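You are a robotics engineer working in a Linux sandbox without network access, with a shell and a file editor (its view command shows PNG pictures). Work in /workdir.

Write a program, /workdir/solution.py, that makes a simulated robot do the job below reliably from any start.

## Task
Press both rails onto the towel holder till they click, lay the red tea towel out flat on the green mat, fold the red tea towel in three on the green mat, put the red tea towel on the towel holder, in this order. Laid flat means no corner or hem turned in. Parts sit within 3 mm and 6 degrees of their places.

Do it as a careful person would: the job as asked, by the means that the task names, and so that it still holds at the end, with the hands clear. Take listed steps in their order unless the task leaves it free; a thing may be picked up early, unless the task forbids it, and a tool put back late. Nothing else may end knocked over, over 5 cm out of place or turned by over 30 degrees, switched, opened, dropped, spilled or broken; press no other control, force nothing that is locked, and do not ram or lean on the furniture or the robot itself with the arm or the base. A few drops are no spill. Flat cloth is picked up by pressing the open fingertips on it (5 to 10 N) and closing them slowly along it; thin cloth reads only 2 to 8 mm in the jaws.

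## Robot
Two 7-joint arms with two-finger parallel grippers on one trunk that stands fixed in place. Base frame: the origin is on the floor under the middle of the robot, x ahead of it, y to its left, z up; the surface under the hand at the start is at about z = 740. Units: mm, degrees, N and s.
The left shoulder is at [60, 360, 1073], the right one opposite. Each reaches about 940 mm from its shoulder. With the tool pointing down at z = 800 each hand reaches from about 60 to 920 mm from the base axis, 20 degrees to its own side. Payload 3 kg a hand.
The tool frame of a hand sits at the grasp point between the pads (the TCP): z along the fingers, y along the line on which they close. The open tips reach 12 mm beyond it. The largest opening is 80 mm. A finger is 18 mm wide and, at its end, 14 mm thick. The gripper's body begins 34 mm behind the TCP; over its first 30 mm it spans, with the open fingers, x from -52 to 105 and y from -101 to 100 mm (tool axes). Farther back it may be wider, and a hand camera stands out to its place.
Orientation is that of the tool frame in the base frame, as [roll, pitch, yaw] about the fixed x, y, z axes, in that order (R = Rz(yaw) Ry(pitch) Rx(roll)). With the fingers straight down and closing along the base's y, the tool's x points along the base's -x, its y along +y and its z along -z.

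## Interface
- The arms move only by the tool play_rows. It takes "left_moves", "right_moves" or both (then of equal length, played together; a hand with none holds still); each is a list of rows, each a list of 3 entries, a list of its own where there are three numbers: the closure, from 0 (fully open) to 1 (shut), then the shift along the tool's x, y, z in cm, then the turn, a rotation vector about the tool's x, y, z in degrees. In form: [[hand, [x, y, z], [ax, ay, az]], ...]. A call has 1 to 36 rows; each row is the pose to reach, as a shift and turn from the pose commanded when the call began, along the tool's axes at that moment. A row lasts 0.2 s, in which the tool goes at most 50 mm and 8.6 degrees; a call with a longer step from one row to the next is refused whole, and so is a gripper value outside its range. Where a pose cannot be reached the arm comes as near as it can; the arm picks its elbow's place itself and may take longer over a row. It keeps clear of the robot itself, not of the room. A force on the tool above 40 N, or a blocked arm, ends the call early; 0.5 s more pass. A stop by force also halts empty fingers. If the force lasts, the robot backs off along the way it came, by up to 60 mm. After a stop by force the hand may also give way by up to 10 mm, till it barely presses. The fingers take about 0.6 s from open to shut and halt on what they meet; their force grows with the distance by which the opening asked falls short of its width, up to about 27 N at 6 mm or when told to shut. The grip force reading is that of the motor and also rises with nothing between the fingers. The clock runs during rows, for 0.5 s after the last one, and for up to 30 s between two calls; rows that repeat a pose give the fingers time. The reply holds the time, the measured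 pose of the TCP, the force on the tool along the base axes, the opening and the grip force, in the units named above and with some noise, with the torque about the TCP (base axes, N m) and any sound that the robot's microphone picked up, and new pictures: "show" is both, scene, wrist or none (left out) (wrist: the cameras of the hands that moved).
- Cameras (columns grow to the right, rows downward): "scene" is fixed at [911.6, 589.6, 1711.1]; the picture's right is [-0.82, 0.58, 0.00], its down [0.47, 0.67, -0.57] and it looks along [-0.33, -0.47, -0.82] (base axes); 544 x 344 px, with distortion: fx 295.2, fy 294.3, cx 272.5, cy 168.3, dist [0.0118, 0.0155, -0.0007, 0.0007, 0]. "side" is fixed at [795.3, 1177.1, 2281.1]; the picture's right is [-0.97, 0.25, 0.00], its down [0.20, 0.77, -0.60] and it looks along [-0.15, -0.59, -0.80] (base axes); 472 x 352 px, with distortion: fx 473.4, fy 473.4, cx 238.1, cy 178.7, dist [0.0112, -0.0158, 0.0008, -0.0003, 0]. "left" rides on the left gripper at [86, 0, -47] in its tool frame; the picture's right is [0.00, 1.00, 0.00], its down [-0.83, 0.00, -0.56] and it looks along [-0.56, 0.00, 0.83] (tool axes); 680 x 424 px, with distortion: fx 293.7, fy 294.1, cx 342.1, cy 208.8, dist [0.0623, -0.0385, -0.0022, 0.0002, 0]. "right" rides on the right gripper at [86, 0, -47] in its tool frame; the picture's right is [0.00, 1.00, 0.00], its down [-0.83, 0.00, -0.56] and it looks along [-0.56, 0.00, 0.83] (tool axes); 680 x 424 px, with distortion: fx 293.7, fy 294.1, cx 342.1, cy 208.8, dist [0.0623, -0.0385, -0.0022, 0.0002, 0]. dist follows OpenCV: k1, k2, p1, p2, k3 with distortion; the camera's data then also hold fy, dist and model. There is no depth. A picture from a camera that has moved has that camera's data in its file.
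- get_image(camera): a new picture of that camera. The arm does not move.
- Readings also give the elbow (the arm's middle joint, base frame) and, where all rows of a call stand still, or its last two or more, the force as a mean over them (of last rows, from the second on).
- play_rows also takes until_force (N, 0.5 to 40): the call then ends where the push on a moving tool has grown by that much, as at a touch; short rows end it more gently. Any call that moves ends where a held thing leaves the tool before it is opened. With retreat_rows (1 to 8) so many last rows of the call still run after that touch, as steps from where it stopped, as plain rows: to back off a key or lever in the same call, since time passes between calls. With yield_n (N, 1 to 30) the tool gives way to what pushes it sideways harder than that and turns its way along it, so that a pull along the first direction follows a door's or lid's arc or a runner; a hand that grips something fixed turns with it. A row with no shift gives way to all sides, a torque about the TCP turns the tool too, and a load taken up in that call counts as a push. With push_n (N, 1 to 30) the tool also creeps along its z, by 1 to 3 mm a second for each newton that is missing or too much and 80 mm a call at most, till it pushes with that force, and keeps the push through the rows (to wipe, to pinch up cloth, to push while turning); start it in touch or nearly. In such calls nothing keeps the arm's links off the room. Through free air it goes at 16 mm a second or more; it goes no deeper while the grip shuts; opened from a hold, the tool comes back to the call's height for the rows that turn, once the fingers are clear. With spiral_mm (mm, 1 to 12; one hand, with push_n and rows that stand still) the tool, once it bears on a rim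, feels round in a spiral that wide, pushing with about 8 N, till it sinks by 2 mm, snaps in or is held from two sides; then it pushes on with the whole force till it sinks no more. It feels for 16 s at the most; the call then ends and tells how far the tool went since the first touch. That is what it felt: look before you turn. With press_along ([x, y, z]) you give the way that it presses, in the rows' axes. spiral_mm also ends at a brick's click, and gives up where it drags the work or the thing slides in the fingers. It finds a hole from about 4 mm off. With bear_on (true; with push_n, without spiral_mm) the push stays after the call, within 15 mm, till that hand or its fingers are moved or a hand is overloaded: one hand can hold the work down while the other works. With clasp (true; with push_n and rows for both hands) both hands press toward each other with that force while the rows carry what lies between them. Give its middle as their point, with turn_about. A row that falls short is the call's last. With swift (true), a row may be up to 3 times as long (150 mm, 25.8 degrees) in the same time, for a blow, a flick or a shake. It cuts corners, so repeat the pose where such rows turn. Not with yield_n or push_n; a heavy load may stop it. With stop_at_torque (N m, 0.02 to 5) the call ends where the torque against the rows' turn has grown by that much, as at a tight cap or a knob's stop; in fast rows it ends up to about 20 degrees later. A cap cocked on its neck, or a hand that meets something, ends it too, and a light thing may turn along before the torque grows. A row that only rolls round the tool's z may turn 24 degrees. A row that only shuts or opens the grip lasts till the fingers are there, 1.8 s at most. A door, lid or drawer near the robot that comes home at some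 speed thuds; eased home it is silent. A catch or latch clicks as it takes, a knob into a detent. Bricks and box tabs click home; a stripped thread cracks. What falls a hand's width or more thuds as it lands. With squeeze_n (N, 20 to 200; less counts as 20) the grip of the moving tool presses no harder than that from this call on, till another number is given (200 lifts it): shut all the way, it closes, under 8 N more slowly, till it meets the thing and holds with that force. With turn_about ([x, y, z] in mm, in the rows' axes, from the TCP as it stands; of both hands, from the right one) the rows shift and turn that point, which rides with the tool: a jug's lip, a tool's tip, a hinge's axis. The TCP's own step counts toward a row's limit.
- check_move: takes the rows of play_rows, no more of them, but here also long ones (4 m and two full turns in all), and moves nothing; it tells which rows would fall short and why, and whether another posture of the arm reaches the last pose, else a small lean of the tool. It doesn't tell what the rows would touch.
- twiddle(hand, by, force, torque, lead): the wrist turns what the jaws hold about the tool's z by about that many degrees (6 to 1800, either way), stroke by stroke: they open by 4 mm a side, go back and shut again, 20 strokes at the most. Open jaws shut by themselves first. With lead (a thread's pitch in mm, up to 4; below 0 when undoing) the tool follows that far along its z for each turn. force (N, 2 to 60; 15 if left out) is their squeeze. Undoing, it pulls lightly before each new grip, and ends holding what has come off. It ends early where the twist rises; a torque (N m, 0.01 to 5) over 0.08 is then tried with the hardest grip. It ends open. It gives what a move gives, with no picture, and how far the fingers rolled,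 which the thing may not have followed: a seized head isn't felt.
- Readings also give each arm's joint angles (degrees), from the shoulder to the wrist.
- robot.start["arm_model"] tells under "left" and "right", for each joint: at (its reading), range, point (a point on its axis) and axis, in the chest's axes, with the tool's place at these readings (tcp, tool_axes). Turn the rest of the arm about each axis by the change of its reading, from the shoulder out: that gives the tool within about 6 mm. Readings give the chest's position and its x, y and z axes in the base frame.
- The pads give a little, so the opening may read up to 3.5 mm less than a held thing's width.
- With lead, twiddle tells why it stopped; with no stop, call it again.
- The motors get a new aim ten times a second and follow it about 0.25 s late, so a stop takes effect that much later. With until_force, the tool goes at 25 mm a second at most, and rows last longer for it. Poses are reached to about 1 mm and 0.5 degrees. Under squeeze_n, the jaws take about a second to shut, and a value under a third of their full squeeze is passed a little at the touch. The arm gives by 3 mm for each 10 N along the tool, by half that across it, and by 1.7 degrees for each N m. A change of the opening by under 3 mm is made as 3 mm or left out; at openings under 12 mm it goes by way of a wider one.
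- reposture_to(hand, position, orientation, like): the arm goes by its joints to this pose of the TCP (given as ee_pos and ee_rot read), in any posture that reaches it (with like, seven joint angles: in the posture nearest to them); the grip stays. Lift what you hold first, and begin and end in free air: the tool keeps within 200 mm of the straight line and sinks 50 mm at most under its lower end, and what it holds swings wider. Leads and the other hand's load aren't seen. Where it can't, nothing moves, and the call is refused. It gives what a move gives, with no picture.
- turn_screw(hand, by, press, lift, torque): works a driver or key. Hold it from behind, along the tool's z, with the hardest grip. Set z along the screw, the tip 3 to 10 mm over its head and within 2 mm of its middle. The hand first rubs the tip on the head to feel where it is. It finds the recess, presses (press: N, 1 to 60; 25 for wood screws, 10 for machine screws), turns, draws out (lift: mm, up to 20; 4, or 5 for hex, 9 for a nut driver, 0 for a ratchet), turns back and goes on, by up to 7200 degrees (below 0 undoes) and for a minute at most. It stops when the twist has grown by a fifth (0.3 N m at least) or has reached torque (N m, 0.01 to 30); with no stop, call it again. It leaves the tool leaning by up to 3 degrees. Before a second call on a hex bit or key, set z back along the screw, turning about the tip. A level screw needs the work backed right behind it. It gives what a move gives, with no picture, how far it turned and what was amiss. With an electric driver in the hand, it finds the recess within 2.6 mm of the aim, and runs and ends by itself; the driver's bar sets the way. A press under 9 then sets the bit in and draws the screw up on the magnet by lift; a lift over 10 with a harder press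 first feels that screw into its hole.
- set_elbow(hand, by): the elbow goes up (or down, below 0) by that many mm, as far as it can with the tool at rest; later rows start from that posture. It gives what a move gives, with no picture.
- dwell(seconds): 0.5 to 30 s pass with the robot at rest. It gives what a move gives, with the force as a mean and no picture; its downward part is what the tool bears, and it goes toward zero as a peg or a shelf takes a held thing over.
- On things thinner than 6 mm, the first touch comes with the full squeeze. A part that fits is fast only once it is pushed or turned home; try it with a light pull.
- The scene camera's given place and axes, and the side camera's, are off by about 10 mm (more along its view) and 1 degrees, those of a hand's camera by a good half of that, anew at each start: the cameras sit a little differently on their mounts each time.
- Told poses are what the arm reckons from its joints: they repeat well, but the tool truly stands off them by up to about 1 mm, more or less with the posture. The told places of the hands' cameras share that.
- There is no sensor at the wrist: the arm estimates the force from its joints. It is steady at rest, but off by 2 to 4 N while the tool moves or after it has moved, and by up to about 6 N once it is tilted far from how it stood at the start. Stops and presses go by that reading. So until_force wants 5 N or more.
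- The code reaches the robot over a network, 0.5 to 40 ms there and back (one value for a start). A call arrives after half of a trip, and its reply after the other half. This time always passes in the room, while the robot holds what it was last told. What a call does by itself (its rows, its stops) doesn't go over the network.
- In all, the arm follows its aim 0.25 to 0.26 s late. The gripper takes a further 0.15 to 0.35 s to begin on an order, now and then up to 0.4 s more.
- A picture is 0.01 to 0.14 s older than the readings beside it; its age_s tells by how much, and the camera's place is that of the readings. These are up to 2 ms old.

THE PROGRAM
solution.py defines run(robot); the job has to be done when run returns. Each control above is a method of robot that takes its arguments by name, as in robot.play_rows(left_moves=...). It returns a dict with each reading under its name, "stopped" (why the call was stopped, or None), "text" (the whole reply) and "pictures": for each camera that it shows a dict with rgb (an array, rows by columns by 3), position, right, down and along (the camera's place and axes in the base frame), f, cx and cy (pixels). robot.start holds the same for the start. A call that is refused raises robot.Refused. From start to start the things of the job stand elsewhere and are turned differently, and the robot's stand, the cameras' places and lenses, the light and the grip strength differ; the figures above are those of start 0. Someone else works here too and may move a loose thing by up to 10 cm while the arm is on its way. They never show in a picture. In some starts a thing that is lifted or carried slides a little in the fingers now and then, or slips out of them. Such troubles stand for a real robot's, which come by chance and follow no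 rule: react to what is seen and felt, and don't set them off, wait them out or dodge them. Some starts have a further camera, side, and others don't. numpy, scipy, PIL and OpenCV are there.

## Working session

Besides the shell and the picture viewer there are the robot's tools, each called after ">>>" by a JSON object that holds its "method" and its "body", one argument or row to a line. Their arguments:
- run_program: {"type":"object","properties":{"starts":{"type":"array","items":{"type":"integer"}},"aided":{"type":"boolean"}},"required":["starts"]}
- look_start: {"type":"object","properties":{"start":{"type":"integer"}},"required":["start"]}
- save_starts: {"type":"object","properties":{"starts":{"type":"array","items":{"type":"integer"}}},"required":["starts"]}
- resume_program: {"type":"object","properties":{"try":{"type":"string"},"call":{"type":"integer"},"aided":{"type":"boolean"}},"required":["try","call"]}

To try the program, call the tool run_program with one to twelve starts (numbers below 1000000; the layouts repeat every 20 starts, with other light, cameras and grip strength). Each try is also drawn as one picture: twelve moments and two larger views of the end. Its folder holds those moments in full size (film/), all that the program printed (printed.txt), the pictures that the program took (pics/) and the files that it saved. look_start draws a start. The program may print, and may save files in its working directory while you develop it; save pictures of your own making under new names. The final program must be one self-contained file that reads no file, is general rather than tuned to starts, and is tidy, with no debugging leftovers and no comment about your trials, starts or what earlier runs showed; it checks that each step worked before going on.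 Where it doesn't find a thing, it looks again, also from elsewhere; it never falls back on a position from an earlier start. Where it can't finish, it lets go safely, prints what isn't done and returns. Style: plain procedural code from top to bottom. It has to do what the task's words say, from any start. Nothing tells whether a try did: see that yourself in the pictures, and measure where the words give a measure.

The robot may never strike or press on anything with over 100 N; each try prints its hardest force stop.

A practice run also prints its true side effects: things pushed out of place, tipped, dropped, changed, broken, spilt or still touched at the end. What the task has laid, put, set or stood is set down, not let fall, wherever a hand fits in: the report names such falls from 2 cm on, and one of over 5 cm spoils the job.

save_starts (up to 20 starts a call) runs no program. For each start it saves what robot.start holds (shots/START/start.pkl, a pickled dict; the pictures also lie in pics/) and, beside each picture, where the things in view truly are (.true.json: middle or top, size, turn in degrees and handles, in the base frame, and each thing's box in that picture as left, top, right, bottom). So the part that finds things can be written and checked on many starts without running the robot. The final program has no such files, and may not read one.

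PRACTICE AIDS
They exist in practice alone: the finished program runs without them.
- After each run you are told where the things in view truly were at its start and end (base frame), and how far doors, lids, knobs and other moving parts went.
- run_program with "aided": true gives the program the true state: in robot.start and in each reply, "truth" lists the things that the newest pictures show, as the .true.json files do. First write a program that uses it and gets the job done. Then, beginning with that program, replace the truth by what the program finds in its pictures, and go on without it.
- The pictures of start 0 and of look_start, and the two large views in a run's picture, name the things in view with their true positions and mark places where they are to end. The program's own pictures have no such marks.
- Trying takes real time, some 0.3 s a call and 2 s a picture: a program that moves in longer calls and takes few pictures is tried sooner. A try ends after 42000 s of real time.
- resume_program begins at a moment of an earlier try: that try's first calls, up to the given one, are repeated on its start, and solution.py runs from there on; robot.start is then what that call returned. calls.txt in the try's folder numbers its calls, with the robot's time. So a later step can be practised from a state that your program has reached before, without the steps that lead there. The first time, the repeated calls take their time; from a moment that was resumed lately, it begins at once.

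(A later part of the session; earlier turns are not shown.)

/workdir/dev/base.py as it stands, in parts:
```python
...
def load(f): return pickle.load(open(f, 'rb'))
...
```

```bash
cd /workdir; cat src/50_cloth_vision.py
```

```text
# ---------------------------------------------------------------- seeing the towel

def spot_towel(view, z=TABLE + 2):
    """The towel from above: its patch, its rim and the run of its stripes."""
    middle = state['mat']['xy']
    grid = plan_grid(middle + [3 - FRONT, -660], middle + [480, 640], 1.5)
    level = levels(view, grid, z)
    red = cv2.morphologyEx((level < RED).astype(np.uint8), cv2.MORPH_OPEN, disc(3))
    patches = blobs(cv2.morphologyEx(red, cv2.MORPH_CLOSE, disc(13)), 2500)
    if not patches:
        return None
    mask = patches[0]
    blue = np.nan_to_num(plan(view, 'logs', grid, z)[..., 2])
    core = cv2.erode(red, disc(5)).astype(np.float32)
    red_blue = cv2.blur(blue * core, (31, 31)) / np.maximum(cv2.blur(core, (31, 31)), 1e-3)
    white = (blue > red_blue + 1.0) & (level < 0.25)
    mask = mask | (white & (cv2.dilate(mask.astype(np.uint8), disc(11)) > 0))
    mask = cv2.morphologyEx(mask.astype(np.uint8), cv2.MORPH_CLOSE, disc(5))
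    contour = max(cv2.findContours(mask, cv2.RETR_EXTERNAL, cv2.CHAIN_APPROX_NONE)[0], key=len)
    mask = cv2.fillPoly(np.zeros_like(mask), [contour], 1)
    rim = grid[contour[:, 0, 1], contour[:, 0, 0]]
    run = np.r_[0, np.cumsum(np.linalg.norm(np.diff(rim, axis=0), axis=1))]
    rim = np.stack([np.interp(np.arange(0, run[-1], 2.0), run, rim[:, k]) for k in (0, 1)], 1)
    slope = np.gradient(smooth(np.nan_to_num(level)))
    points = grid[mask > 0]
    return {'grid': grid, 'mask': mask, 'rim': rim, 'points': points, 'xy': points.mean(0),
            'opened': len(points) * 1.5 ** 2 / (LONG * SHORT), 'level': level, 'paleness': blue - red_blue,
            'stripes': -(slope[0] + 1j * slope[1]) ** 2 * cv2.erode(mask, disc(7)),
            'cut_off': np.isnan(level[cv2.dilate(mask, disc(7)) > 0]).sum() > 20}


def cells_of(towel, points):
    cells = np.rint((points - towel['grid'][0, 0]) / 1.5).astype(int)
    return (np.clip(cells[..., 0], 0, towel['mask'].shape[0] - 1), np.clip(cells[..., 1], 0, towel['mask'].shape[1] - 1))


def stripe_run(towel, xy, radius):
    """Heading of the stripes round a place, and how well they agree on it (0 to 1)."""
    near = towel['points'][np.linalg.norm(towel['points'] - xy, axis=1) < radius]
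    votes = towel['stripes'][cells_of(towel, near)]
    return np.degrees(np.angle(votes.sum())) / 2, abs(votes.sum()) / (np.abs(votes).sum() + 1e-9)


def true_corners(towel):
    """Corners of the rim where one hem runs with the stripes and the other across them, the squarest first.

    `long` and `inward` lead along these two hems, and `white` tells the long hem that has a stripe on it from the other.
    """
    rim = towel['rim']
    back, ahead = np.roll(rim, 18, 0) - rim, np.roll(rim, -18, 0) - rim
    sharpness = np.sum(back * ahead, 1) / (np.linalg.norm(back, axis=1) * np.linalg.norm(ahead, axis=1) + 1e-9)
    corners = []
    for k in np.argsort(-sharpness):
        if sharpness[k] < -0.5:
            break
        around = np.roll(rim, 26 - k, 0)[:53]
        if sharpness[k] < np.roll(sharpness, 10 - k)[:21].max():
            continue
        middles = [around[:22].mean(0), around[31:].mean(0)]
        sides = [np.linalg.eigh(np.cov(part.T))[1][:, 1] for part in (around[:22], around[31:])]
        sides = [side * np.sign(side @ (middle - rim[k])) for side, middle in zip(sides, middles)]
        if abs(sides[0] @ sides[1]) > 0.5:
            continue
        xy = middles[0] + sides[0] * np.linalg.solve(np.c_[sides[0], -sides[1]], middles[1] - middles[0])[0]
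        inside = xy + 28 * (sides[0] + sides[1])
        if not towel['mask'][cells_of(towel, inside)] or np.linalg.norm(xy - rim[k]) > 9:
            continue
        beyond = xy + np.array([20 * sides[0] - 6 * sides[1], 20 * sides[1] - 6 * sides[0]])
        if np.isnan(towel['level'][cells_of(towel, beyond)]).any():
            continue
        stripes, agreement = stripe_run(towel, inside, 30)
        long, short = sorted(sides, key=lambda side: -abs(side @ way(stripes)))
        misfit = abs(nearest_turn(heading(long) - stripes, 0)) + abs(nearest_turn(heading(short) - stripes - 90, 0))
        if misfit < 30 and agreement > 0.55:
            inward = way(heading(long) + 90) * np.sign(way(heading(long) + 90) @ short)
            edge = xy + np.arange(2, 7)[:, None, None] * inward + np.arange(10, 36, 3)[:, None] * long
            corners.append({'xy': xy, 'long': long, 'inward': inward, 'misfit': misfit,
                            'white': towel['paleness'][cells_of(towel, edge)].mean(1).max() > 0.5})
    return sorted(corners, key=lambda corner: corner['misfit'])


def outline_box(towel):
    """Middle, length, width and heading of the smallest rectangle round the towel."""
    middle, size, angle = cv2.minAreaRect(towel['rim'].astype(np.float32))
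    return np.array(middle), max(size), min(size), angle + 90 * (size[1] > size[0])


def off_mat(towel):
    """By how much the towel stands out over the mat's edge."""
    mat = state['mat']
    local = (towel['rim'] - mat['xy']) @ np.array([way(mat['yaw']), way(mat['yaw'] + 90)]).T
    return (np.abs(local) - mat['size'][:2] / 2).max()


def lies_flat(towel):
    """Whether all four corners show, each hem has its full length, and all of it is on the mat."""
    corners = [corner['xy'] for corner in true_corners(towel)]
    spans = sorted(np.linalg.norm(a - b) for a, b in itertools.combinations(corners, 2))
    return (len(corners) == 4 and spans[0] > SHORT - 24 and spans[2] > LONG - 18 and towel['opened'] > 0.92
            and off_mat(towel) < 2)


def lies_folded(towel):
    _, length, breadth, _ = outline_box(towel)
    return (SHORT - 22 < length < SHORT + 22 and LONG / 3 - 18 < breadth < LONG / 3 + 25
            and towel['opened'] * LONG * SHORT > 0.85 * length * breadth)


def on_holder(towel):
    return np.all(np.abs(on_board(towel['rim'])).max(0) < [BOARD[0] / 2 + 12, SEAT])


def look_at_towel(robot, xy, hand='left', z=TABLE + 2):
    """The whole towel, seen from above its middle; it is sought all over the table if need be."""
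    elsewhere = [state['mat']['xy'] + [0, y] for y in (0, 330, -330)]
    towel = None
    for _ in range(5):
        towel = spot_towel(look(robot, hand, xy, 0, 470), z)
        if towel and np.linalg.norm(towel['xy'] - xy) < (45 if towel['cut_off'] else 110):
            break
        if not towel and not elsewhere:
            break
        xy = towel['xy'] if towel else elsewhere.pop(0)
        hand = 'left' if xy[1] > -130 else 'right'
    return towel


def clear_of_holder(xy, yaw):
    """Whether a hand that pinches there keeps its fingers off the board and its body off the rails."""
    board = state['board']
    local = (np.reshape(xy, (-1, 2)) - board['xy']) @ np.array([way(board['yaw']), way(board['yaw'] + 90)]).T
    clear = np.all(np.abs(local) < [105, 45], 1) | np.any(np.abs(local) > np.array(BOARD[:2]) / 2 + 48, 1)
    for rail in state['rails']:
        for along in np.linspace(-BAR[0] / 2, BAR[0] / 2, 9):
            offset = rail['xy'] + along * way(rail['yaw']) - np.reshape(xy, (-1, 2))
            clear &= (np.abs(offset @ way(yaw) + 26) > 90) | (np.abs(offset @ way(yaw + 90)) > 113)
    return clear


def pinch_poses(spots):
    """For each hand the pose with its fingertips on the cloth at (xy, yaw), and by how much reach and room fall short."""
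    options = {}
    for hand, (xy, yaw) in spots.items():
        touch = at(xy, surface(xy) + 15)
        options[hand] = [(touch - 12 * at(axes[:2, 2], 0), axes) for _, axes in pitchings(hand, touch, yaw)]
    return easiest(options)


def pinch_spot(towel, hand, wanted, yaw, freedom=0):
    """The place and yaw nearest to the wanted ones at which both open fingertips land on cloth."""
    near = towel['points'][np.linalg.norm(towel['points'] - wanted, axis=1) < 130][::3]
    best = None
    for turn in np.arange(-freedom, freedom + 1, 15):
        tips = np.array([a * way(yaw + turn) + b * way(yaw + turn + 90) for a in (-7, 7) for b in (-37, -31, 0, 31, 37)])
        fits = towel['mask'][cells_of(towel, near[:, None] + tips)].all(1) & clear_of_holder(near, yaw + turn)
        costs = np.where(fits, np.linalg.norm(near - wanted, axis=1) + 0.08 * abs(turn), np.inf)
        if fits.any() and (best is None or costs.min() < best[0]):
            spot = near[costs.argmin()], yaw + turn
            if within_turn(hand, *spot) and pinch_poses({hand: spot})[1] < 13:
                best = costs.min(), spot


def corner_spot(towel, hand, corner, astray=15):
    """The pinch that gathers the short hem at a corner, with the long hem leading away from the camera."""
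    wanted = corner['xy'] + 10 * corner['long'] + 41 * corner['inward']
    spot = pinch_spot(towel, hand, wanted, heading(corner['long']))
    return spot if spot and np.linalg.norm(spot[0] - wanted) < astray else None


def trailing_way(hand, corner):
    """1 or -1: the way along x in which a hand lays the towel from this corner with the same face up."""
    return -np.sign(corner['inward'] @ way(heading(corner['long']) + 90)) * (1 if hand == 'left' else -1)


def hem_ends(towel, corners, side):
    """The left and right end of the near (-1) or far (1) long hem of a towel that lies about along y.

    An end is a true corner if one shows there, else the outermost point, described like one.
    """
    along = way(nearest_turn(stripe_run(towel, towel['xy'], LONG)[0], 90))
    outward = side * way(heading(along) - 90)
    ends = []
    for way_out in (along, -along):
        tip = towel['rim'][np.argmax(towel['rim'] @ (way_out + 1.5 * outward))]
        fitting = [corner for corner in corners if corner['long'] @ way_out < -0.85 and corner['inward'] @ outward < -0.85
                   and np.linalg.norm(corner['xy'] - tip) < 110]
        ends.append(fitting[0] if fitting else {'xy': tip, 'long': -way_out, 'inward': -outward, 'misfit': 60})
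    return ends


def choose_hem(towel, last_way):
    """Pinches at both ends of the long hem that is fitter to lay the towel from, and the way for it; None if neither is."""
    corners, choices = true_corners(towel), []
    for side in (-1, 1):
        ends = hem_ends(towel, corners, side)
        span, misfit = np.linalg.norm(ends[0]['xy'] - ends[1]['xy']), ends[0]['misfit'] + ends[1]['misfit']
        square = abs(heading(ends[0]['xy'] - ends[1]['xy']) - 90) < 60
        if square and (towel['opened'] > 0.7 and span > 0.7 * LONG or misfit < 45 and span > 0.9 * LONG):
            spots = {hand: corner_spot(towel, hand, end, 70) for hand, end in zip(HANDS, ends)}
            if all(spots.values()) and pinch_poses(spots)[1] < 20:
                choices.append((min(span, LONG - 10) - 0.7 * misfit - 25 * (side == last_way) - 6 * side, spots, side))
    return max(choices, key=lambda choice: choice[0])[1:] if choices else None


def fold_pinches(towel):
    """Pairs of pinches at both long hems, a third of the way along them, the easiest first."""
    corners = true_corners(towel)
    hems, choices = [hem_ends(towel, corners, side) for side in (-1, 1)], []
    for share in (1 / 3, 2 / 3):
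        near, far = (left['xy'] + share * (right['xy'] - left['xy']) for left, right in hems)
        across = unit(far - near)
        for order in (1, -1):
            spots = {hand: pinch_spot(towel, hand, xy + 10 * way_in, heading(way_in))
                     for hand, (xy, way_in) in zip(HANDS[::order], ((near, across), (far, -across)))}
            if all(spots.values()):
                choices.append((pinch_poses(spots)[1] + order * (near[1] + far[1]) / 200, spots))
    return [spots for _, spots in sorted(choices, key=lambda choice: choice[0])]
```

```bash
cd /workdir; cat src/60_cloth.py src/90_run.py
```

```text
# ---------------------------------------------------------------- handling the towel

def pinch(robot, spots, opening=60):
    """Presses the open fingertips on the cloth at (xy, yaw) and shuts them along it."""
    poses, _ = pinch_poses(spots)
    farthest = max(touch[0] for touch, _ in poses.values())
    above = {hand: (touch + [0, 0, 45 if touch[0] < farthest - 100 else 95], axes, opening)
             for hand, (touch, axes) in poses.items()}
    if not (go(robot, **above) if len(above) == 2 else go_alone(robot, *next(iter(above.items())))):
        return False
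    if not travel(robot, **{hand: [(touch + [0, 0, rise], axes) for rise in (30, 18, 8, 0)]
                            for hand, (touch, axes) in poses.items()}):
        return False
    play(robot, {hand: [pose(hand) + (width,) for width in (opening, opening, opening, opening, 0, 0)] for hand in spots},
         push_n=8)
    travel(robot, rest=1, **{hand: [(pose(hand)[0] + [0, 0, 12], pose(hand)[1])] for hand in spots})
    return holds(*spots)


def smooth_out(robot, hands, toward, opening=62):
    """Opens the pinches with the fingertips pressed on the cloth, so that the outer ones draw the pleats out."""
    rows = {}
    for hand in hands:
        position, axes = pose(hand)
        slide = (opening / 2 - 2) * at(way(nearest_turn(yaw_of(axes) + 90, heading(toward))), 0)
        rows[hand] = [(position + s * slide, axes, width * opening) for s, width in
                      ((0, 0), (0, 0), (0, 0), (0, 0), (0, 0.25), (0.25, 0.5), (0.5, 0.75), (0.75, 1), (1, 1), (1, 1), (1, 1))]
    play(robot, rows, push_n=5)
    lift_off(robot, hands)


def put_down(robot):
    """Lowers whatever cloth is still held to the table, away from its edge and from the holder, and opens both hands."""
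    high = [hand for hand in HANDS if holds(hand) and pose(hand)[0][2] > surface(pose(hand)[0][:2]) + 45]
    if high:
        middle = state['mat']['xy']
        places = np.array([pose(hand)[0] for hand in high])
        shift = np.array([np.clip(middle[0] + 20, 500, 640) - places[:, 0].mean(), max(middle[1] - 150 - places[:, 1].min(), 0), 0])
        for hand in HANDS:
            if hand not in high and not holds(hand):
                go(robot, **{hand: parked(hand)})
        for step in (40, 20):
            routes = {hand: [leaning(hand, place + shift, yaw_of(pose(hand)[1])),
                             pitched(hand, at(place + shift, TABLE + 28), yaw_of(pose(hand)[1]))]
                      for hand, place in zip(high, places)}
            if max(pose(hand)[0][2] for hand in high) > TABLE + 45:
                travel(robot, step=step, **routes)
                places = np.array([pose(hand)[0] for hand in high])
                shift = np.array([40, 0, 0])
    shut = [hand for hand in HANDS if state['opening'][hand] == 0]
    if shut:
        let_go(robot, shut, 60)


def grip_tip(robot, hand, towel, toward):
    """Pinches the part of the towel that stands out farthest that way."""
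    for attempt in range(3):
        tip = towel['points'][np.argmax(towel['points'] @ toward)]
        inward = unit(towel['points'][np.linalg.norm(towel['points'] - tip, axis=1) < 60].mean(0) - tip)
        spot = pinch_spot(towel, hand, tip + (10 + 25 * attempt) * inward, easy_yaw(hand, tip), 75)
        if not spot:
            break
        if pinch(robot, {hand: spot}, opening=60 + 6 * attempt):
            return True
        let_go(robot, [hand], 60)
        towel = spot_towel(look(robot, hand, tip + 60 * inward, 0, 400))
        if not towel:
            break
    return False


def grip_corner(robot, hand, towel, corners):
    """Pinches the first of these corners that proves a single layer and returns it; the last one tried stays held."""
    spots = [(corner, corner_spot(towel, hand, corner)) for corner in corners]
    for corner, spot in [(corner, spot) for corner, spot in spots if spot][:2]:
        if state['opening'][hand] == 0:
            let_go(robot, [hand], 60)
        if pinch(robot, {hand: spot}) and gap(hand) < ONE_LAYER:
            return corner
    return None


def hang_and_trail(robot, hand):
    """Lets the towel hang from one hand, then lays it in a band along the mat; returns where the band begins."""
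    middle = state['mat']['xy']
    side = 1 if hand == 'left' else -1
    begin = np.array([np.clip(middle[0] - 20, 470, 570), middle[1] / 2 - 60 if hand == 'left' else 170])
    position, axes = pose(hand)
    high, low = at(begin, 1275), at(begin + [0, side * (510 if hand == 'left' else 290)], 775)
    lifted = at(position, 1050) + 0.3 * at(begin - position[:2], 0)
    route = [(position + [0, 0, 60], axes), leaning(hand, lifted, easy_yaw(hand, lifted)), leaning(hand, high, 0)]
    if travel(robot, rest=3, **{hand: route}) and holds(hand) and travel(robot, **{hand: [pitched(hand, low, 0)]}):
        return begin if holds(hand) else None
    return None


def carry_both(robot, turns, places, **options):
    """Takes both hands through (middle, z, half their distance, yaw), each turned by its own angle from that yaw."""
    route = []
    for middle, z, half, yaw in places:
        tilted = pitchings if z < 800 else leanings
        route.append(easiest({hand: tilted(hand, at(middle + side * half * way(yaw + 90), z), yaw + turns[hand])
                              for hand, side in zip(HANDS, (1, -1))})[0])
    if not travel(robot, **options, **{hand: [poses[hand] for poses in route] for hand in HANDS}):
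        return False
    return holds(*HANDS) and all(np.linalg.norm(pose(hand)[0] - route[-1][hand][0]) < 25 for hand in HANDS)


def between_hands():
    """The middle between the hands, half their distance, and the way they face."""
    left, right = pose('left')[0][:2], pose('right')[0][:2]
    return (left + right) / 2, np.linalg.norm(left - right) / 2, nearest_turn(heading(left - right) - 90, 0, 360)


def hang(robot, turns, place, top, widest):
    """Lifts what both hands hold till it hangs free over a place and draws it taut; half its width, or None if it slipped."""
    middle, half, yaw = between_hands()
    half = min(half, widest - 15)
    if not carry_both(robot, turns, [(middle + s * (place - middle), z, half, yaw * turned) for s, z, turned in
                                     ((0.1, 830, 0.8), (0.45, (top + 860) / 2, 0.4), (0.85, top + 15, 0), (1, top, 0))],
                      step=40, rest=1):
        return None
    slack = carry_both(robot, turns, [(place, top, widest, 0)], step=5, until_force=5)
    return between_hands()[1] - (0 if slack else 3) if holds(*HANDS) else None


def hang_and_lay(robot, turns, widest, hanging, end, onward):
    """Lets the towel hang from both hands and lays it along x till they are at `end`, or as far on as it needs."""
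    begin = np.array([np.clip(end[0] - onward * (hanging + 50), max(350, state['mat']['xy'][0] - FRONT + 10), 850), end[1]])
    end = begin + [onward * (hanging + 50), 0] if onward > 0 else end
    half = hang(robot, turns, begin, TABLE + hanging + 55, widest)
    return bool(half) and carry_both(robot, turns, [
        (begin + [onward * 12, 0], TABLE + hanging + 14, half, 0), (end - [onward * 45, 0], TABLE + 37, half, 0),
        (end - [onward * 12, 0], TABLE + 26, half - 1, 0), (end, TABLE + 15, half - 2, 0)], step=35)


def lay_flat(robot, onward):
    """Lays the towel on the mat from the long hem whose corners the hands hold."""
    middle = state['mat']['xy']
    end = middle + [onward * 70 + np.clip((520 - middle[0]) / 8, -10, 10), 4]
    if hang_and_lay(robot, CAMERAS_OUT, LONG / 2 - 8, 222, end, onward):
        smooth_out(robot, HANDS, onward * way(0))


def take_anywhere(robot, towel, attempt):
    """Pinches a tip of the towel, on another side from one attempt to the next; returns the hand, or None."""
    hand = 'left' if towel['xy'][1] > state['mat']['xy'][1] - 120 else 'right'
    outward = towel['rim'] - towel['xy']
    merit = np.linalg.norm(outward, axis=1) * (attempt % 3 < 2) + 0.3 * outward @ way(90 + 130 * attempt * (hand == 'left'))
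    merit -= 500 * np.array([spare_reach(hand, at(xy, TABLE + 14), down(0, -15)) < 0 for xy in towel['rim']])
    return hand if grip_tip(robot, hand, towel, unit(outward[np.argmax(merit)])) else None


def take_other_end(robot, first, xy):
    """With the left hand at one corner, the right one takes the other corner of that long hem, if it shows.

    Returns the towel as seen, and that corner if it is held.
    """
    towel = spot_towel(look(robot, 'right', xy, 0, 400))
    held = pose('left')[0][:2]
    mates = [corner for corner in (true_corners(towel) if towel else []) if corner['white'] == first['white']
             and unit(held - corner['xy']) @ corner['long'] > 0.9 and 320 < np.linalg.norm(held - corner['xy']) < 480]
    return towel, grip_corner(robot, 'right', towel, mates)


def open_out(robot, towel, attempt):
    """Works toward holding both corners of a long hem and lays the towel from them; returns the way of that, or 0.

    Hung by any part and trailed, the towel tends to show a corner. Held there and at the far end, it hangs
    folded on its diagonal, and laid down like that it shows the two other corners.
    """
    first = attempt % 3 < 2 and grip_corner(robot, 'left', towel, true_corners(towel))
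    hand = 'left' if holds('left') else take_anywhere(robot, towel, attempt)
    begin = hang_and_trail(robot, hand) if hand else None
    if begin is None or not first:
        return 0
    towel, second = take_other_end(robot, first, begin + [0, 110])
    if not second:
        if not towel or not holds('right') and not grip_tip(robot, 'right', towel, way(-90)):
            return 0
        middle, onward = state['mat']['xy'], -trailing_way('left', first)
        end = np.array([max(middle[0] - 150, 420) if onward < 0 else middle[0] + 100, middle[1] / 2 + 40])
        turns = dict(CAMERAS_OUT, right=nearest_turn(yaw_of(pose('right')[1]) - between_hands()[2], 60, 360))
        if not hang_and_lay(robot, turns, 240, 245, end, onward):
            return 0
        let_go(robot, ['right'], 60)
        _, second = take_other_end(robot, first, np.array([pose('left')[0][0] - 130 * onward, end[1] - 70]))
    if not second:
        return 0
    onward = min(trailing_way('left', first), trailing_way('right', second))
    lay_flat(robot, onward)
    return onward


def spread_towel(robot, xy):
    """Works the towel till it lies flat on the mat; returns how it lies then."""
    last_way, attempts, lays = 0, 0, 0
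    for _ in range(20):
        towel = look_at_towel(robot, xy)
        if not towel or lies_flat(towel):
            return towel
        hem = choose_hem(towel, last_way) if lays < 4 else None
        if hem:
            spots, last_way = hem
            lays += 1
            if pinch(robot, spots):
                lay_flat(robot, last_way)
        else:
            last_way, lays = open_out(robot, towel, attempts), 0
            attempts = 0 if last_way else attempts + 1
        put_down(robot)
        xy = state['mat']['xy'] + [20, 20 if last_way else 150]
    return None


def fold_towel(robot, towel, attempt):
    """Lifts the towel at a third of its length, lays its long end on the mat and the two other thirds back over that."""
    choices = fold_pinches(towel)
    if not choices or not pinch(robot, choices[attempt % len(choices)]):
        return False
    held, _, facing = between_hands()
    onward = -np.sign((towel['xy'] - held) @ way(facing)) * way(0)
    middle = state['mat']['xy']
    hem = middle + [np.clip(520 - middle[0], -50, 50), 80] - LONG / 6 * onward
    half = hang(robot, CAMERAS_OUT, hem - 25 * onward, TABLE + 320, SHORT / 2)
    if not half or not carry_both(robot, CAMERAS_OUT, [(hem + along * onward, TABLE + height, half, 0)
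                                                       for along, height in FOLDING], step=20):
        return False
    here = {hand: pose(hand) for hand in HANDS}
    play(robot, {hand: [(position + at(-onward * shift, rise), axes, 30) for shift, rise in
                        ((0, 0), (13, 1), (26, 2), (38, 3), (47, 20), (47, 60))]
                 for hand, (position, axes) in here.items()})
    return True


def carry_plan(towel):
    """Where and at which yaw to pinch near an end of the folded towel, and the way and yaw for laying it on the holder."""
    middle, _, _, angle = outline_box(towel)
    strip = towel['points'][np.abs((towel['points'] - middle) @ way(angle + 90)) < 15] @ way(angle)
    middle = middle + ((strip.min() + strip.max()) / 2 - middle @ way(angle)) * way(angle)
    shared = min(np.ptp(strip), 2 * (SHORT - 9) - np.ptp(strip))
    board, plans = state['board'], []
    for lead, onward, flip in itertools.product((angle, angle + 180), (board['yaw'], board['yaw'] + 180), (-90, 90)):
        grip = middle + (shared / 2 - 42) * way(lead)
        begin, end = (board['xy'] + s * way(onward) for s in (-112, 128))
        yaws = [nearest_turn(course + flip, easy_yaw('right', xy), 360) for course, xy in ((lead, grip), (onward, end))]
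        strain = max(abs(yaw - easy_yaw('right', xy)) for yaw, xy in zip(yaws, (grip, end)))
        spare = min(spare_reach('right', at(xy, z), down(0)) for xy, z in
                    ((grip, TABLE + 20), (begin, BOARD_TOP + 250), (end, BOARD_TOP + 20)))
        room = min(room_at_wall(xy, yaws[1]) for xy in (begin, end)) - 20
        plans.append((min(spare, 10) + 3 * min(room, 0) - max(strain, 90) - 0.05 * abs(yaws[1] - yaws[0]),
                      (grip, yaws[0], way(onward), yaws[1])))
    return max(plans, key=lambda item: item[0])[1]


def carry_stack(robot, towel):
    """Lifts the folded towel near one end and draws it onto the holder between the rails; False if it slipped."""
    grip, yaw, onward, last_yaw = carry_plan(towel)
    if not pinch(robot, {'right': (grip, yaw)}):
        return False
    middle, end = towel['xy'], state['board']['xy'] + 128 * onward
    top, begin = BAR_HEIGHT + 245, end - 240 * onward
    route = [(at((grip + middle) / 2, TABLE + 110), yaw), (at(middle, top), yaw),
             (at((middle + begin) / 2, top), (yaw + last_yaw) / 2), (at(begin, top), last_yaw)]
    if not travel(robot, step=30, rest=4, right=[leaning('right', place, turn) for place, turn in route]) or not holds('right'):
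        return False
    route = [at(begin + 10 * onward, BOARD_TOP + 215), at(end - 45 * onward, BOARD_TOP + 50),
             at(end - 12 * onward, BOARD_TOP + 34), at(end, BOARD_TOP + 22)]
    if not travel(robot, step=25, right=[(place, down(last_yaw, 10)) for place in route]) or not holds('right'):
        return False
    smooth_out(robot, ['right'], -onward, 76)
    return True


# ---------------------------------------------------------------- the job

def stow_towel(robot, towel, home):
    """Slides the holder back beside the folded towel and lays that on it; True once it is seen lying there."""
    if not slide_holder(robot, np.array([home[0], min(home[1], towel['rim'][:, 1].min() - 200)])):
        return False
    for _ in range(3):
        towel = look_at_towel(robot, towel['xy'], 'right')
        if not towel or not lies_folded(towel):
            return False
        carried = carry_stack(robot, towel)
        put_down(robot)
        if carried:
            look_at_holder(robot)
            towel = look_at_towel(robot, state['board']['xy'], 'right', BOARD_TOP + 6)
            if not towel or lies_folded(towel) and on_holder(towel):
                return bool(towel)
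    return False


def do_job(robot):
    """Goes through the steps in their order; returns what is left undone, or None."""
    if not survey(robot):
        return 'the mat or the holder was not found, so nothing was begun'
    home = mount_rails(robot)
    if home is None:
        return 'the rails are not both clicked on; the towel was not begun'
    if not clear_mat(robot):
        return 'the holder could not be slid clear of the mat; the towel was not begun'
    undone, xy = 'the towel is not folded in three and on the holder', state['mat']['xy'] + [0, MAT[1] / 2]
    for attempt in range(5):
        towel = spread_towel(robot, xy)
        if not towel:
            undone = 'the towel is not laid flat, folded or on the holder'
            break
        folded = fold_towel(robot, towel, attempt)
        put_down(robot)
        xy = state['mat']['xy']
        towel = folded and look_at_towel(robot, xy + [0, 60])
        if towel and lies_folded(towel) and off_mat(towel) < 2:
            if stow_towel(robot, towel, home):
                undone = None
                break
            clear_mat(robot)
    if np.linalg.norm(state['board']['xy'] - home) > 35 and not slide_holder(robot, home):
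        return (undone + '; ' if undone else '') + 'the holder is not back in its place'
    return undone


def run(robot):
    state.update(readings=robot.start, opening={hand: 80 for hand in HANDS}, clicks=0, tints={},
                 mount={hand: np.zeros(6) for hand in HANDS})
    try:
        undone = do_job(robot)
    except robot.Refused as refusal:
        undone = f'the job broke off at a refused move ({refusal})'
    put_down(robot)
    go(robot, **{hand: parked(hand) for hand in HANDS})
    print(f'Not done: {undone}.' if undone else 'Done: both rails clicked on, the towel folded in three and on the holder.')
```

```bash
cd /workdir; cat dev/mk.py dev/hooks.py dev/body_catch.py dev/carry_view.py dev/allv.py dev/short.sh dev/towels.py
```

```text
# mk.py run vNN body.py : builds a dev solution.py that resumes with the state saved at that photo
import sys, pickle, base64, subprocess, re
run, n, body = sys.argv[1:4]
d = pickle.load(open(f'/workdir/runs/{run}/v{int(n):02d}.pkl', 'rb'))
src = f'''
import pickle, base64
def run(robot):
    state.update(pickle.loads(base64.b64decode({base64.b64encode(pickle.dumps(d['state'])).decode()!r})))
    state['readings'] = robot.start
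    _D['calls'] = {int(re.search(r'photo v%02d \w+ call (\d+)' % int(n), open(f'/workdir/runs/{run}/log.txt').read()).group(1))}
    trial(robot)
''' + open(body).read()
open('/tmp/resume_run.py', 'w').write(src)
subprocess.run(['/workdir/build.sh', 'dev', '/tmp/resume_run.py'])
print(re.search(r'photo v%02d \w+ call (\d+)' % int(n), open(f'/workdir/runs/{run}/log.txt').read()).group(0))


# ======== development hooks (not part of the final program)
import pickle as _pk, time as _tm, functools as _ft, traceback as _tb
_D = {'n': 0, 'depth': 0, 't0': _tm.time()}
def _fmt(x, d=0):
    if isinstance(x, np.ndarray): return str(np.round(x, 1).tolist()) if x.size < 8 else '<a>'
    if isinstance(x, (float, np.floating)): return ('%.2f' if abs(x) < 2 else '%.1f') % x
    if isinstance(x, dict): return '{' + ' '.join('%s:%s' % (k, _fmt(v, d + 1)) for k, v in x.items() if k not in ('grid', 'mask', 'rim', 'points', 'level', 'stripes', 'paleness', 'size', 'edge', 'swell', 'ends')) + '}'
    if isinstance(x, (list, tuple)): return '(' + ' '.join(_fmt(v, d + 1) for v in x) + ')'
    return str(x) if isinstance(x, (str, int, bool, np.bool_, type(None), np.integer)) else ''
def _log(*a):
    with open('log.txt', 'a') as f: f.write('%6.1f %4d ' % (state.get('readings', {}).get('time_s', 0), _tm.time() - _D['t0']) + '  ' * _D['depth'] + ' '.join(map(str, a)) + '\n')
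def _trace(name):
    fn = globals()[name]
    @_ft.wraps(fn)
    def w(*a, **k):
        _log('>', name, _fmt(a[1:])[:170]); _D['depth'] += 1
        try: r = fn(*a, **k)
        finally: _D['depth'] -= 1
        _log('<', name, _fmt(r)[:260], 'w', gap('left'), gap('right')); return r
    globals()[name] = w
for _n in TRACE:
    if _n in globals(): _trace(_n)
_play = play
def play(robot, rows, **o):
    r = _play(robot, rows, **o); R = state['readings']; _D['calls'] = _D.get('calls', 0) + 1
    odd = [l[:150] for l in R['text'].splitlines() if l.startswith('heard') or 'short' in l or 'reach' in l]
    miss = max(np.linalg.norm(pose(h)[0] - p[-1][0]) for h, p in rows.items())
    with open('joints.txt', 'a') as f:
        for h in rows: f.write('%d %s %s yaw %d tilt %d q %s elbow %s w %s\n' % (_D['calls'], h[0], np.round(pose(h)[0]).astype(int).tolist(), yaw_of(pose(h)[1]), np.degrees(np.arccos(min(-pose(h)[1][2, 2], 1))), np.round(R[h + '_joint angles']).astype(int).tolist(), np.round(R[h + '_elbow']).astype(int).tolist(), gap(h)))
    if odd or R['stopped'] or miss > 14 or 'push_n' in o:
        _log('! call', _D['calls'], o, *['%s %s F%s w%s' % (h[0], _fmt(pose(h)[0]), _fmt(np.array(R[h + '_contact_force'])), gap(h)) for h in rows], 'miss %.0f' % miss, (R['stopped'] or '')[:90], odd)
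    return r
def photo(robot, hand):
    r = robot.get_image(camera=hand); pic = r['pictures'][hand]; _D['n'] += 1; _D['calls'] = _D.get('calls', 0) + 1
    keep = {k: v for k, v in state.items() if k != 'readings'}
    _pk.dump(dict(pic=pic, hand=hand, pose=pose(hand), gap=gap(hand), truth=r.get('truth'), state=keep), open('v%02d.pkl' % _D['n'], 'wb'))
    T = [t for t in r.get('truth') or [] if t['name'] == 'red tea towel']
    _log('photo', 'v%02d' % _D['n'], hand, 'call', _D['calls'], *([T[0].get('lies_open'), np.array(T[0].get('own_corners', [])).astype(int).tolist()] if T else []))
    return make_view(pic, hand, *pose(hand), gap(hand))
_run = run
def run(robot):
    _D['t0'] = _tm.time()
    try: _run(robot)
    except Exception: _log(_tb.format_exc()); print(_tb.format_exc()[-400:])
def peek(robot, tag, cam='scene'):
    r = robot.get_image(camera=cam); _D['calls'] = _D.get('calls', 0) + 1; _D['p'] = _D.get('p', 0) + 1
    cv2.imwrite('p%02d.png' % _D['p'], r['pictures'][cam]['rgb'][..., ::-1])
    T = [t for t in r.get('truth') or [] if t['name'] == 'red tea towel']
    _log('peek p%02d' % _D['p'], tag, 'call', _D['calls'], 'w', gap('left'), gap('right'), *([T[0].get('lies_open'), np.array(T[0].get('own_corners', [])).astype(int).tolist()] if T else []))
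class Late(Exception): pass
LIMIT = globals().get('LIMIT', 5400)
_play2 = play
def play(robot, rows, **o):
    if _tm.time() - _D['t0'] > LIMIT: raise Late()
    return _play2(robot, rows, **o)
_raise = raise_elbow
def raise_elbow(robot, hand):
    before = state['readings']; _raise(robot, hand)
    if state['readings'] is not before:
        _D['calls'] = _D.get('calls', 0) + 1
        _log('! elbow', hand, _fmt(pose(hand)[0]), before[hand + '_elbow'], state['readings'][hand + '_elbow'])
_unroll = unroll
def unroll(robot, hand):
    before = state['readings'][hand + '_joint angles']; r = _unroll(robot, hand)
    if r: _D['calls'] = _D.get('calls', 0) + 1
    if r or abs(before[4]) > 115: _log('! unroll', hand, r, before, state['readings'][hand + '_joint angles'])
    return r
def one(robot, edge, back):
    opening = 80
    grip = edge + 36 * back
    roll = ROLL * np.sign(back[1])
    axes = down(-1.5, 0, roll)
    go_alone(robot, 'right', (at(grip, TABLE + 70), axes, opening))
    travel(robot, right=[(at(grip, TABLE + z), axes) for z in (45, 33, 24, 17)])
    p = pose('right')[0]
    widths = [opening] * 3 + list(np.linspace(opening, 0, STEPS + 1)[1:]) + [0]
    _log('tips', p + axes @ [0, 47, 12], p + axes @ [0, -47, 12])
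    play(robot, {'right': [(p + at(back * FOLLOW * (opening - w) / 2, 0), axes, w) for w in widths]}, push_n=FORCE)
    _log('PINCH', pose('right')[0], state['readings']['right_contact_force'], gap('right'))
    grip = pose('right')[0][:2]
    travel(robot, step=25, right=[(at(grip, TABLE + 30), axes), (at(grip + 35 * back, TABLE + 115), axes)])
    peek(robot, 'lifted')
    photo(robot, 'right')
    grip = grip - 30 * back
    travel(robot, step=25, right=[(at(grip + 12 * back, TABLE + 60), axes), (at(grip, TABLE + 20), axes)])
    play(robot, {'right': [(at(grip + s * 36 * back, TABLE + 12.5), axes, 78 * w) for s, w in ((0, 0), (0, 0.25), (0.25, 0.5), (0.5, 0.75), (0.75, 1), (1, 1), (1, 1))]})
    lift_off(robot, ['right'])
    return look_at_towel(robot, np.array([594., -19]), 'right')
def trial(robot):
    towel = one(robot, np.array([597.3, 122.]), way(-90))
    strip = towel['points'][np.abs(towel['points'][:, 0] - towel['xy'][0]) < 15]
    one(robot, np.array([towel['xy'][0], strip[:, 1].min()]), way(90))
exec(open('/workdir/dev/off.py').read())
run=sys.argv[1]
fs=sorted(glob.glob(f'/workdir/runs/{run}/v*.pkl'))
v=V(run,int(fs[-2][-6:-4])); im=np.array(v['rgb'][...,::-1])[40:400,140:540]
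v2=V(run,int(fs[-1][-6:-4])); im2=np.array(v2['rgb'][...,::-1])[0:270,210:510]
cv2.imwrite('/tmp/a.png',np.hstack([cv2.resize(im,(600,540),interpolation=cv2.INTER_CUBIC),cv2.resize(im2,(600,540),interpolation=cv2.INTER_CUBIC)]))
exec(open('/workdir/dev/off.py').read())
run=sys.argv[1]; ns=[int(a) for a in sys.argv[4:]] or [int(f[-6:-4]) for f in sorted(glob.glob(f'/workdir/runs/{run}/v*.pkl'))]
grid_of([shown(V(run,n),str(n)) for n in ns],int(sys.argv[2]),int(sys.argv[3]))
#!/bin/bash
# short.sh run from-pattern count
awk -v p="$2" 'f||$0~p{f=1;print}' runs/$1/log.txt | grep -v -E "(> set_down|< set_down|> look_at|> take_bar|< look_at_towel|> lies_flat|< lies_flat False|> choose_hem|< pinch True|> smooth_out|< smooth_out)" | sed -E 's/stopped in row . \((right|left) hand\): the force on the tool changed by as much as was asked; the//; s/\{xy:[^}]*opened:([0-9.]+)[^}]*\}/T\1/; s/ \[\[.*\]\]$//; s/out of reach, approached as far as the arm can/OOR/; s/  +/ /g' | cut -c1-${4:-210} | head -${3:-60}
# towels.py run [first] [count] [cols]: plan views of every towel photo
import sys; A=sys.argv[1:]
exec(open('/workdir/dev/off.py').read())
def planrgb(v, lo, hi, step):
    g = plan_grid(lo, hi, step); v['f32'] = np.asarray(v['rgb'], np.float32)
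    im = np.nan_to_num(plan(v, 'f32', g, TABLE + 2))[::-1, ::-1, ::-1]
    return np.ascontiguousarray(np.clip(im * 1.25, 0, 255).astype(np.uint8))
def cell(run, n, step=2.7):
    v = V(run, n); m = state['mat']['xy']; lo, hi = m + [-240, -330], m + [260, 480]
    im = planrgb(v, lo, hi, step); px = lambda p: (int((hi[1] - p[1]) / step), int((hi[0] - p[0]) / step))
    tw = T(v, 'red tea towel') if v['truth'] else []
    if tw:
        for k, c in enumerate(tw[0]['own_corners']): cv2.putText(im, str(k), (px(c)[0] - 4, px(c)[1] + 4), 0, .45, (255, 255, 0), 1)
    cv2.putText(im, f"{run.split('start')[1]}:{n} {tw[0]['lies_open'] if tw else ''}", (3, 14), 0, .5, (0, 255, 255), 1)
    return im
if __name__ == '__main__':
    ims = []
    for run in A[0].split(','):
        L = open(f'/workdir/runs/{run}/log.txt').read(); L = L[max(L.find('look_at_towel'), 0):]
        ns = [int(x) for x in re.findall(r'photo v(\d+)', L)]
        a = int(A[1]) if len(A) > 1 else 0; c = int(A[2]) if len(A) > 2 else 99
        ims += [cell(run, n) for n in ns[a:a + c]]
    grid_of(ims, int(A[3]) if len(A) > 3 else 5)
```

```bash
cd /workdir; cat dev/off.py | head -50; python3 - <<'E'
import json,glob,numpy as np
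def way(a): return np.array([np.cos(np.radians(a)),np.sin(np.radians(a))])
for s in range(20):
    T={}
    for f in glob.glob(f'shots/{s}/pics/*.true.json')+glob.glob(f'shots/{s}/*.true.json'):
        d=json.load(open(f))
        for t in (d if isinstance(d,list) else d.get('things',d.get('truth',[]))): T[t['name']]=t
    if s==0: print(list(T), T.get('towel holder'))
    try:
        m=[v for k,v in T.items() if 'mat' in k][0]; h=T['towel holder']
    except Exception as e: print(s,e); continue
    g=lambda t: np.array(t.get('middle',t.get('top')))[:2]
    yaw=h.get('turn',h.get('turn_deg'))
    e=np.abs([way(yaw)[1],way(yaw+90)[1]]); rails=e@[110,109]; plate=e@[155,110]
    off=g(h)-g(m)
    print(s,'mat',g(m).round(),'holder',off.round(),'yaw',round(yaw%180),'plate edge',round(off[1]+plate),'rail edge',round(off[1]+rails),'need',round(max(off[1]+plate+260,off[1]+rails+335)),'room',round(off[1]-plate+646))
E
```

```text
import pickle, glob, time, sys, os, re
exec(''.join(open(f).read() for f in sorted(glob.glob('/workdir/src/[1-8]*.py'))))
np.set_printoptions(precision=1, suppress=True)
def V(run, n, keep=False):
    d = pickle.load(open(f'/workdir/runs/{run}/v{n:02d}.pkl', 'rb'))
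    if not keep: state.update(d['state'])
    v = make_view(d['pic'], d['hand'], *d['pose'], d['gap']); v['truth'] = d['truth']; v['pose'] = d['pose']; return v
def T(v, name): return [x for x in v['truth'] if x['name'] == name]
def grid_of(ims, cols, w=None):
    if w: ims = [cv2.resize(i, (w, int(w * ims[0].shape[0] / ims[0].shape[1])), interpolation=cv2.INTER_AREA) for i in ims]
    while len(ims) % cols: ims.append(ims[0] * 0)
    cv2.imwrite('/tmp/a.png', np.vstack([np.hstack(ims[i:i + cols]) for i in range(0, len(ims), cols)]))
def shown(v, tag=''):
    im = np.array(v['rgb'][..., ::-1]); im[np.isnan(v['tint'])] //= 2; cv2.putText(im, tag, (4, 24), 0, .9, (0, 255, 255), 2); return im
['towel holder', 'side rail', 'red tea towel', 'green mat'] {'name': 'towel holder', 'top': [476.0, -335.0, 754.0], 'size': [180.0, 310.0], 'yaw': 130.0}AttributeError: 'NoneType' object has no attribute 'radians'

The above exception was the direct cause of the following exception:

Traceback (most recent call last):
  File "<stdin>", line 14, in <module>
  File "<stdin>", line 2, in way
TypeError: loop of ufunc does not support argument 0 of type NoneType which has no callable radians method
```

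```bash
cd /workdir; python3 - <<'E'
import json,glob,numpy as np
def way(a): return np.array([np.cos(np.radians(a)),np.sin(np.radians(a))])
for s in range(20):
    T={}
    for f in glob.glob(f'shots/{s}/pics/*.true.json')+glob.glob(f'shots/{s}/*.true.json'):
        d=json.load(open(f))
        for t in (d if isinstance(d,list) else d.get('things',d.get('truth',[]))): T[t['name']]=t
    if s==0: print(T)
    m=T['green mat']; h=T['towel holder']
    g=lambda t: np.array(t.get('middle',t.get('top')))[:2]
    for yaw in (h['yaw'],):
        e=np.abs([way(yaw)[1],way(yaw+90)[1]]); rails=e@[110,109]; plate=e@[155,110]
        off=g(h)-g(m)
        print(s,'mat',g(m).round(),'holder',off.round(),'yaw',round(yaw%180),h['size'],'plate edge',round(off[1]+plate),'rail edge',round(off[1]+rails),'need',round(max(off[1]+plate+260,off[1]+rails+335)),'room',round(off[1]-plate+646))
E
grep -n "survey\|look_at_holder" runs/018_start14/log.txt | head -5; python3 - <<'E'
import pickle
d=pickle.load(open('/workdir/runs/018_start14/v05.pkl','rb')); print(d['state']['board'], d['state']['mat']); print([t for t in d['truth']])
E
```

```text
{'towel holder': {'name': 'towel holder', 'top': [476.0, -335.0, 754.0], 'size': [180.0, 310.0], 'yaw': 130.0}, 'side rail': {'name': 'side rail', 'centre': [499.0, -363.0, 778.0], 'size': [18.0, 220.0, 48.0], 'yaw': 130.0, 'tilt': 0, 'foot_top_z': [754.0, 802.0]}, 'red tea towel': {'name': 'red tea towel', 'centre': [442.0, 367.0, 762.0], 'corners': [[380.0, 301.0, 771.0], [506.0, 261.0, 742.0], [508.0, 469.0, 742.0], [438.0, 480.0, 743.0]], 'top_z': 813.0, 'own_corners': [[473.0, 348.0, 741.0], [506.0, 261.0, 742.0], [362.0, 409.0, 741.0], [508.0, 469.0, 742.0]], 'lies_open': 0.21, 'box': [332, -26, 520, 136]}, 'green mat': {'name': 'green mat', 'top':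 [470.0, -5.0, 740.0], 'size': [510.0, 340.0], 'yaw': -90.0}}
0 mat [470.  -5.] holder [   6. -330.] yaw 130 [180.0, 310.0] plate edge -141 rail edge -176 need 159 room 127
1 mat [620.  45.] holder [  24. -248.] yaw 51 [180.0, 310.0] plate edge -58 rail edge -94 need 241 room 208
2 mat [570. -55.] holder [ -26. -308.] yaw 1 [180.0, 310.0] plate edge -195 rail edge -197 need 138 room 225
24: 302.6  282   > look_at_holder ()
26: 306.5  292   < look_at_holder True w 13.8 14.0
{'xy': array([ 693.95247872, -397.68807143]), 'z': np.float64(747.0), 'yaw': np.float64(163.30044373015056), 'size': array([310., 220.,  14.]), 'edge': 0, 'swell': np.float64(0.6), 'support': np.float64(0.7066037735849057)} {'xy': array([ 620.04402629, -105.10338586]), 'z': np.float64(740.0), 'yaw': np.float64(0.20065759053640367), 'size': array([340., 510.,   0.]), 'edge': 1, 'swell': np.float64(-0.5), 'support': np.float64(0.5037254901960785)}
[{'name': 'towel holder', 'centre': [693.0, -398.0, 754.0], 'size': [220.0, 310.0, 28.0], 'yaw': -107.0, 'tilt': 0, 'foot_top_z': [740.0, 768.0]}, {'name': 'side rail', 'centre': [664.0, -493.0, 778.0], 'size': [18.0, 220.0, 48.0], 'yaw': -107.0, 'tilt': 0, 'foot_top_z': [754.0, 802.0]}, {'name': 'side rail', 'centre': [722.0, -302.0, 778.0], 'size': [18.0, 220.0, 48.0], 'yaw': -107.0, 'tilt': 0, 'foot_top_z': [754.0, 802.0]}, {'name': 'red tea towel', 'centre': [595.0, -22.0, 743.0], 'corners': [[522.0, 117.0, 741.0], [517.0, -162.0, 742.0], [665.0, -161.0, 741.0], [672.0, 113.0, 744.0]], 'top_z': 760.0, 'own_corners': [[665.0, -161.0, 741.0], [669.0, 109.0, 741.0], [543.0, 125.0, 744.0], [518.0, -151.0, 746.0]], 'lies_open': 0.35}, {'name': 'green mat', 'top': [620.0, -105.0, 740.0], 'size': [510.0, 340.0], 'yaw': -90.0}, {'name': 'towel holder', 'top': [693.0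, -398.0, 754.0], 'size': [180.0, 310.0], 'yaw': -107.0}]Traceback (most recent call last):
  File "<stdin>", line 13, in <module>
  File "<stdin>", line 10, in <lambda>
IndexError: too many indices for array: array is 0-dimensional, but 1 were indexed
```

```bash
cd /workdir; cat > dev/layouts.py <<'E'
import json,glob,numpy as np
def way(a): return np.array([np.cos(np.radians(a)),np.sin(np.radians(a))])
for s in range(20):
    T={}
    for f in glob.glob(f'shots/{s}/pics/*.true.json')+glob.glob(f'shots/{s}/*.true.json'):
        d=json.load(open(f))
        for t in (d if isinstance(d,list) else d.get('things',d.get('truth',[]))): T[t['name']]=t
    m=T['green mat']; h=T['towel holder']
    g=lambda t: np.array(t.get('centre',t.get('top')))[:2]
    yaw=h['yaw']+90
    e=np.abs([way(yaw)[1],way(yaw+90)[1]]); rails=e@[110,109]; plate=e@[155,110]
    off=g(h)-g(m)
    print(s,'mat',g(m).round(),'holder',off.round(),'axis',round(yaw%180),'plate edge',round(off[1]+plate),'rail edge',round(off[1]+rails),'need',round(off[1]+plate+260),round(off[1]+rails+335),'room',round(off[1]-plate+646))
E
python3 dev/layouts.py
```

```text
0 mat [470.  -5.] holder [   6. -330.] axis 40 plate edge -146 rail edge -176 need 114 159 room 132
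1 mat [620.  45.] holder [  24. -248.] axis 141 plate edge -65 rail edge -94 need 195 241 room 215
2 mat [570. -55.] holder [ -26. -308.] axis 91 plate edge -151 rail edge -196 need 109 139 room 181
3 mat [470.  45.] holder [ -19. -290.] axis 174 plate edge -164 rail edge -170 need 96 165 room 230
4 mat [ 470. -105.] holder [  33. -332.] axis 163 plate edge -181 rail edge -196 need 79 139 room 163
5 mat [520. -55.] holder [   7. -333.] axis 86 plate edge -171 rail edge -216 need 89 119 room 151
6 mat [ 620. -105.] holder [  -1. -270.] axis 97 plate edge -103 rail edge -148 need 157 187 room 209
7 mat [570.  45.] holder [  13. -349.] axis 150 plate edge -176 rail edge -200 need 84 135 room 124
8 mat [ 620. -105.] holder [ -19. -277.] axis 174 plate edge -151 rail edge -157 need 109 178 room 243
9 mat [ 470. -105.] holder [  31. -276.] axis 19 plate edge -122 rail edge -137 need 138 198 room 216
10 mat [520. -55.] holder [  17. -385.] axis 123 plate edge -195 rail edge -233 need 65 102 room 71
11 mat [ 470. -105.] holder [ -14. -345.] axis 69 plate edge -161 rail edge -203 need 99 132 room 117
12 mat [470.  45.] holder [  92. -386.] axis 56 plate edge -196 rail edge -234 need 64 101 room 70
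13 mat [520.  -5.] holder [   4. -311.] axis 75 plate edge -133 rail edge -177 need 127 158 room 157
14 mat [ 620. -105.] holder [  73. -291.] axis 163 plate edge -140 rail edge -155 need 120 180 room 204
15 mat [470.  -5.] holder [ -21. -410.] axis 176 plate edge -289 rail edge -294 need -29 41 room 115
16 mat [ 470. -105.] holder [ -24. -409.] axis 178 plate edge -294 rail edge -296 need -34 39 room 122
17 mat [ 470. -105.] holder [  78. -363.] axis 98 plate edge -194 rail edge -239 need 66 96 room 114
18 mat [420. -55.] holder [  29. -325.] axis 61 plate edge -136 rail edge -176 need 124 159 room 132
19 mat [570. -55.] holder [ 117. -408.] axis 28 plate edge -238 rail edge -260 need 22 75 room 68
```

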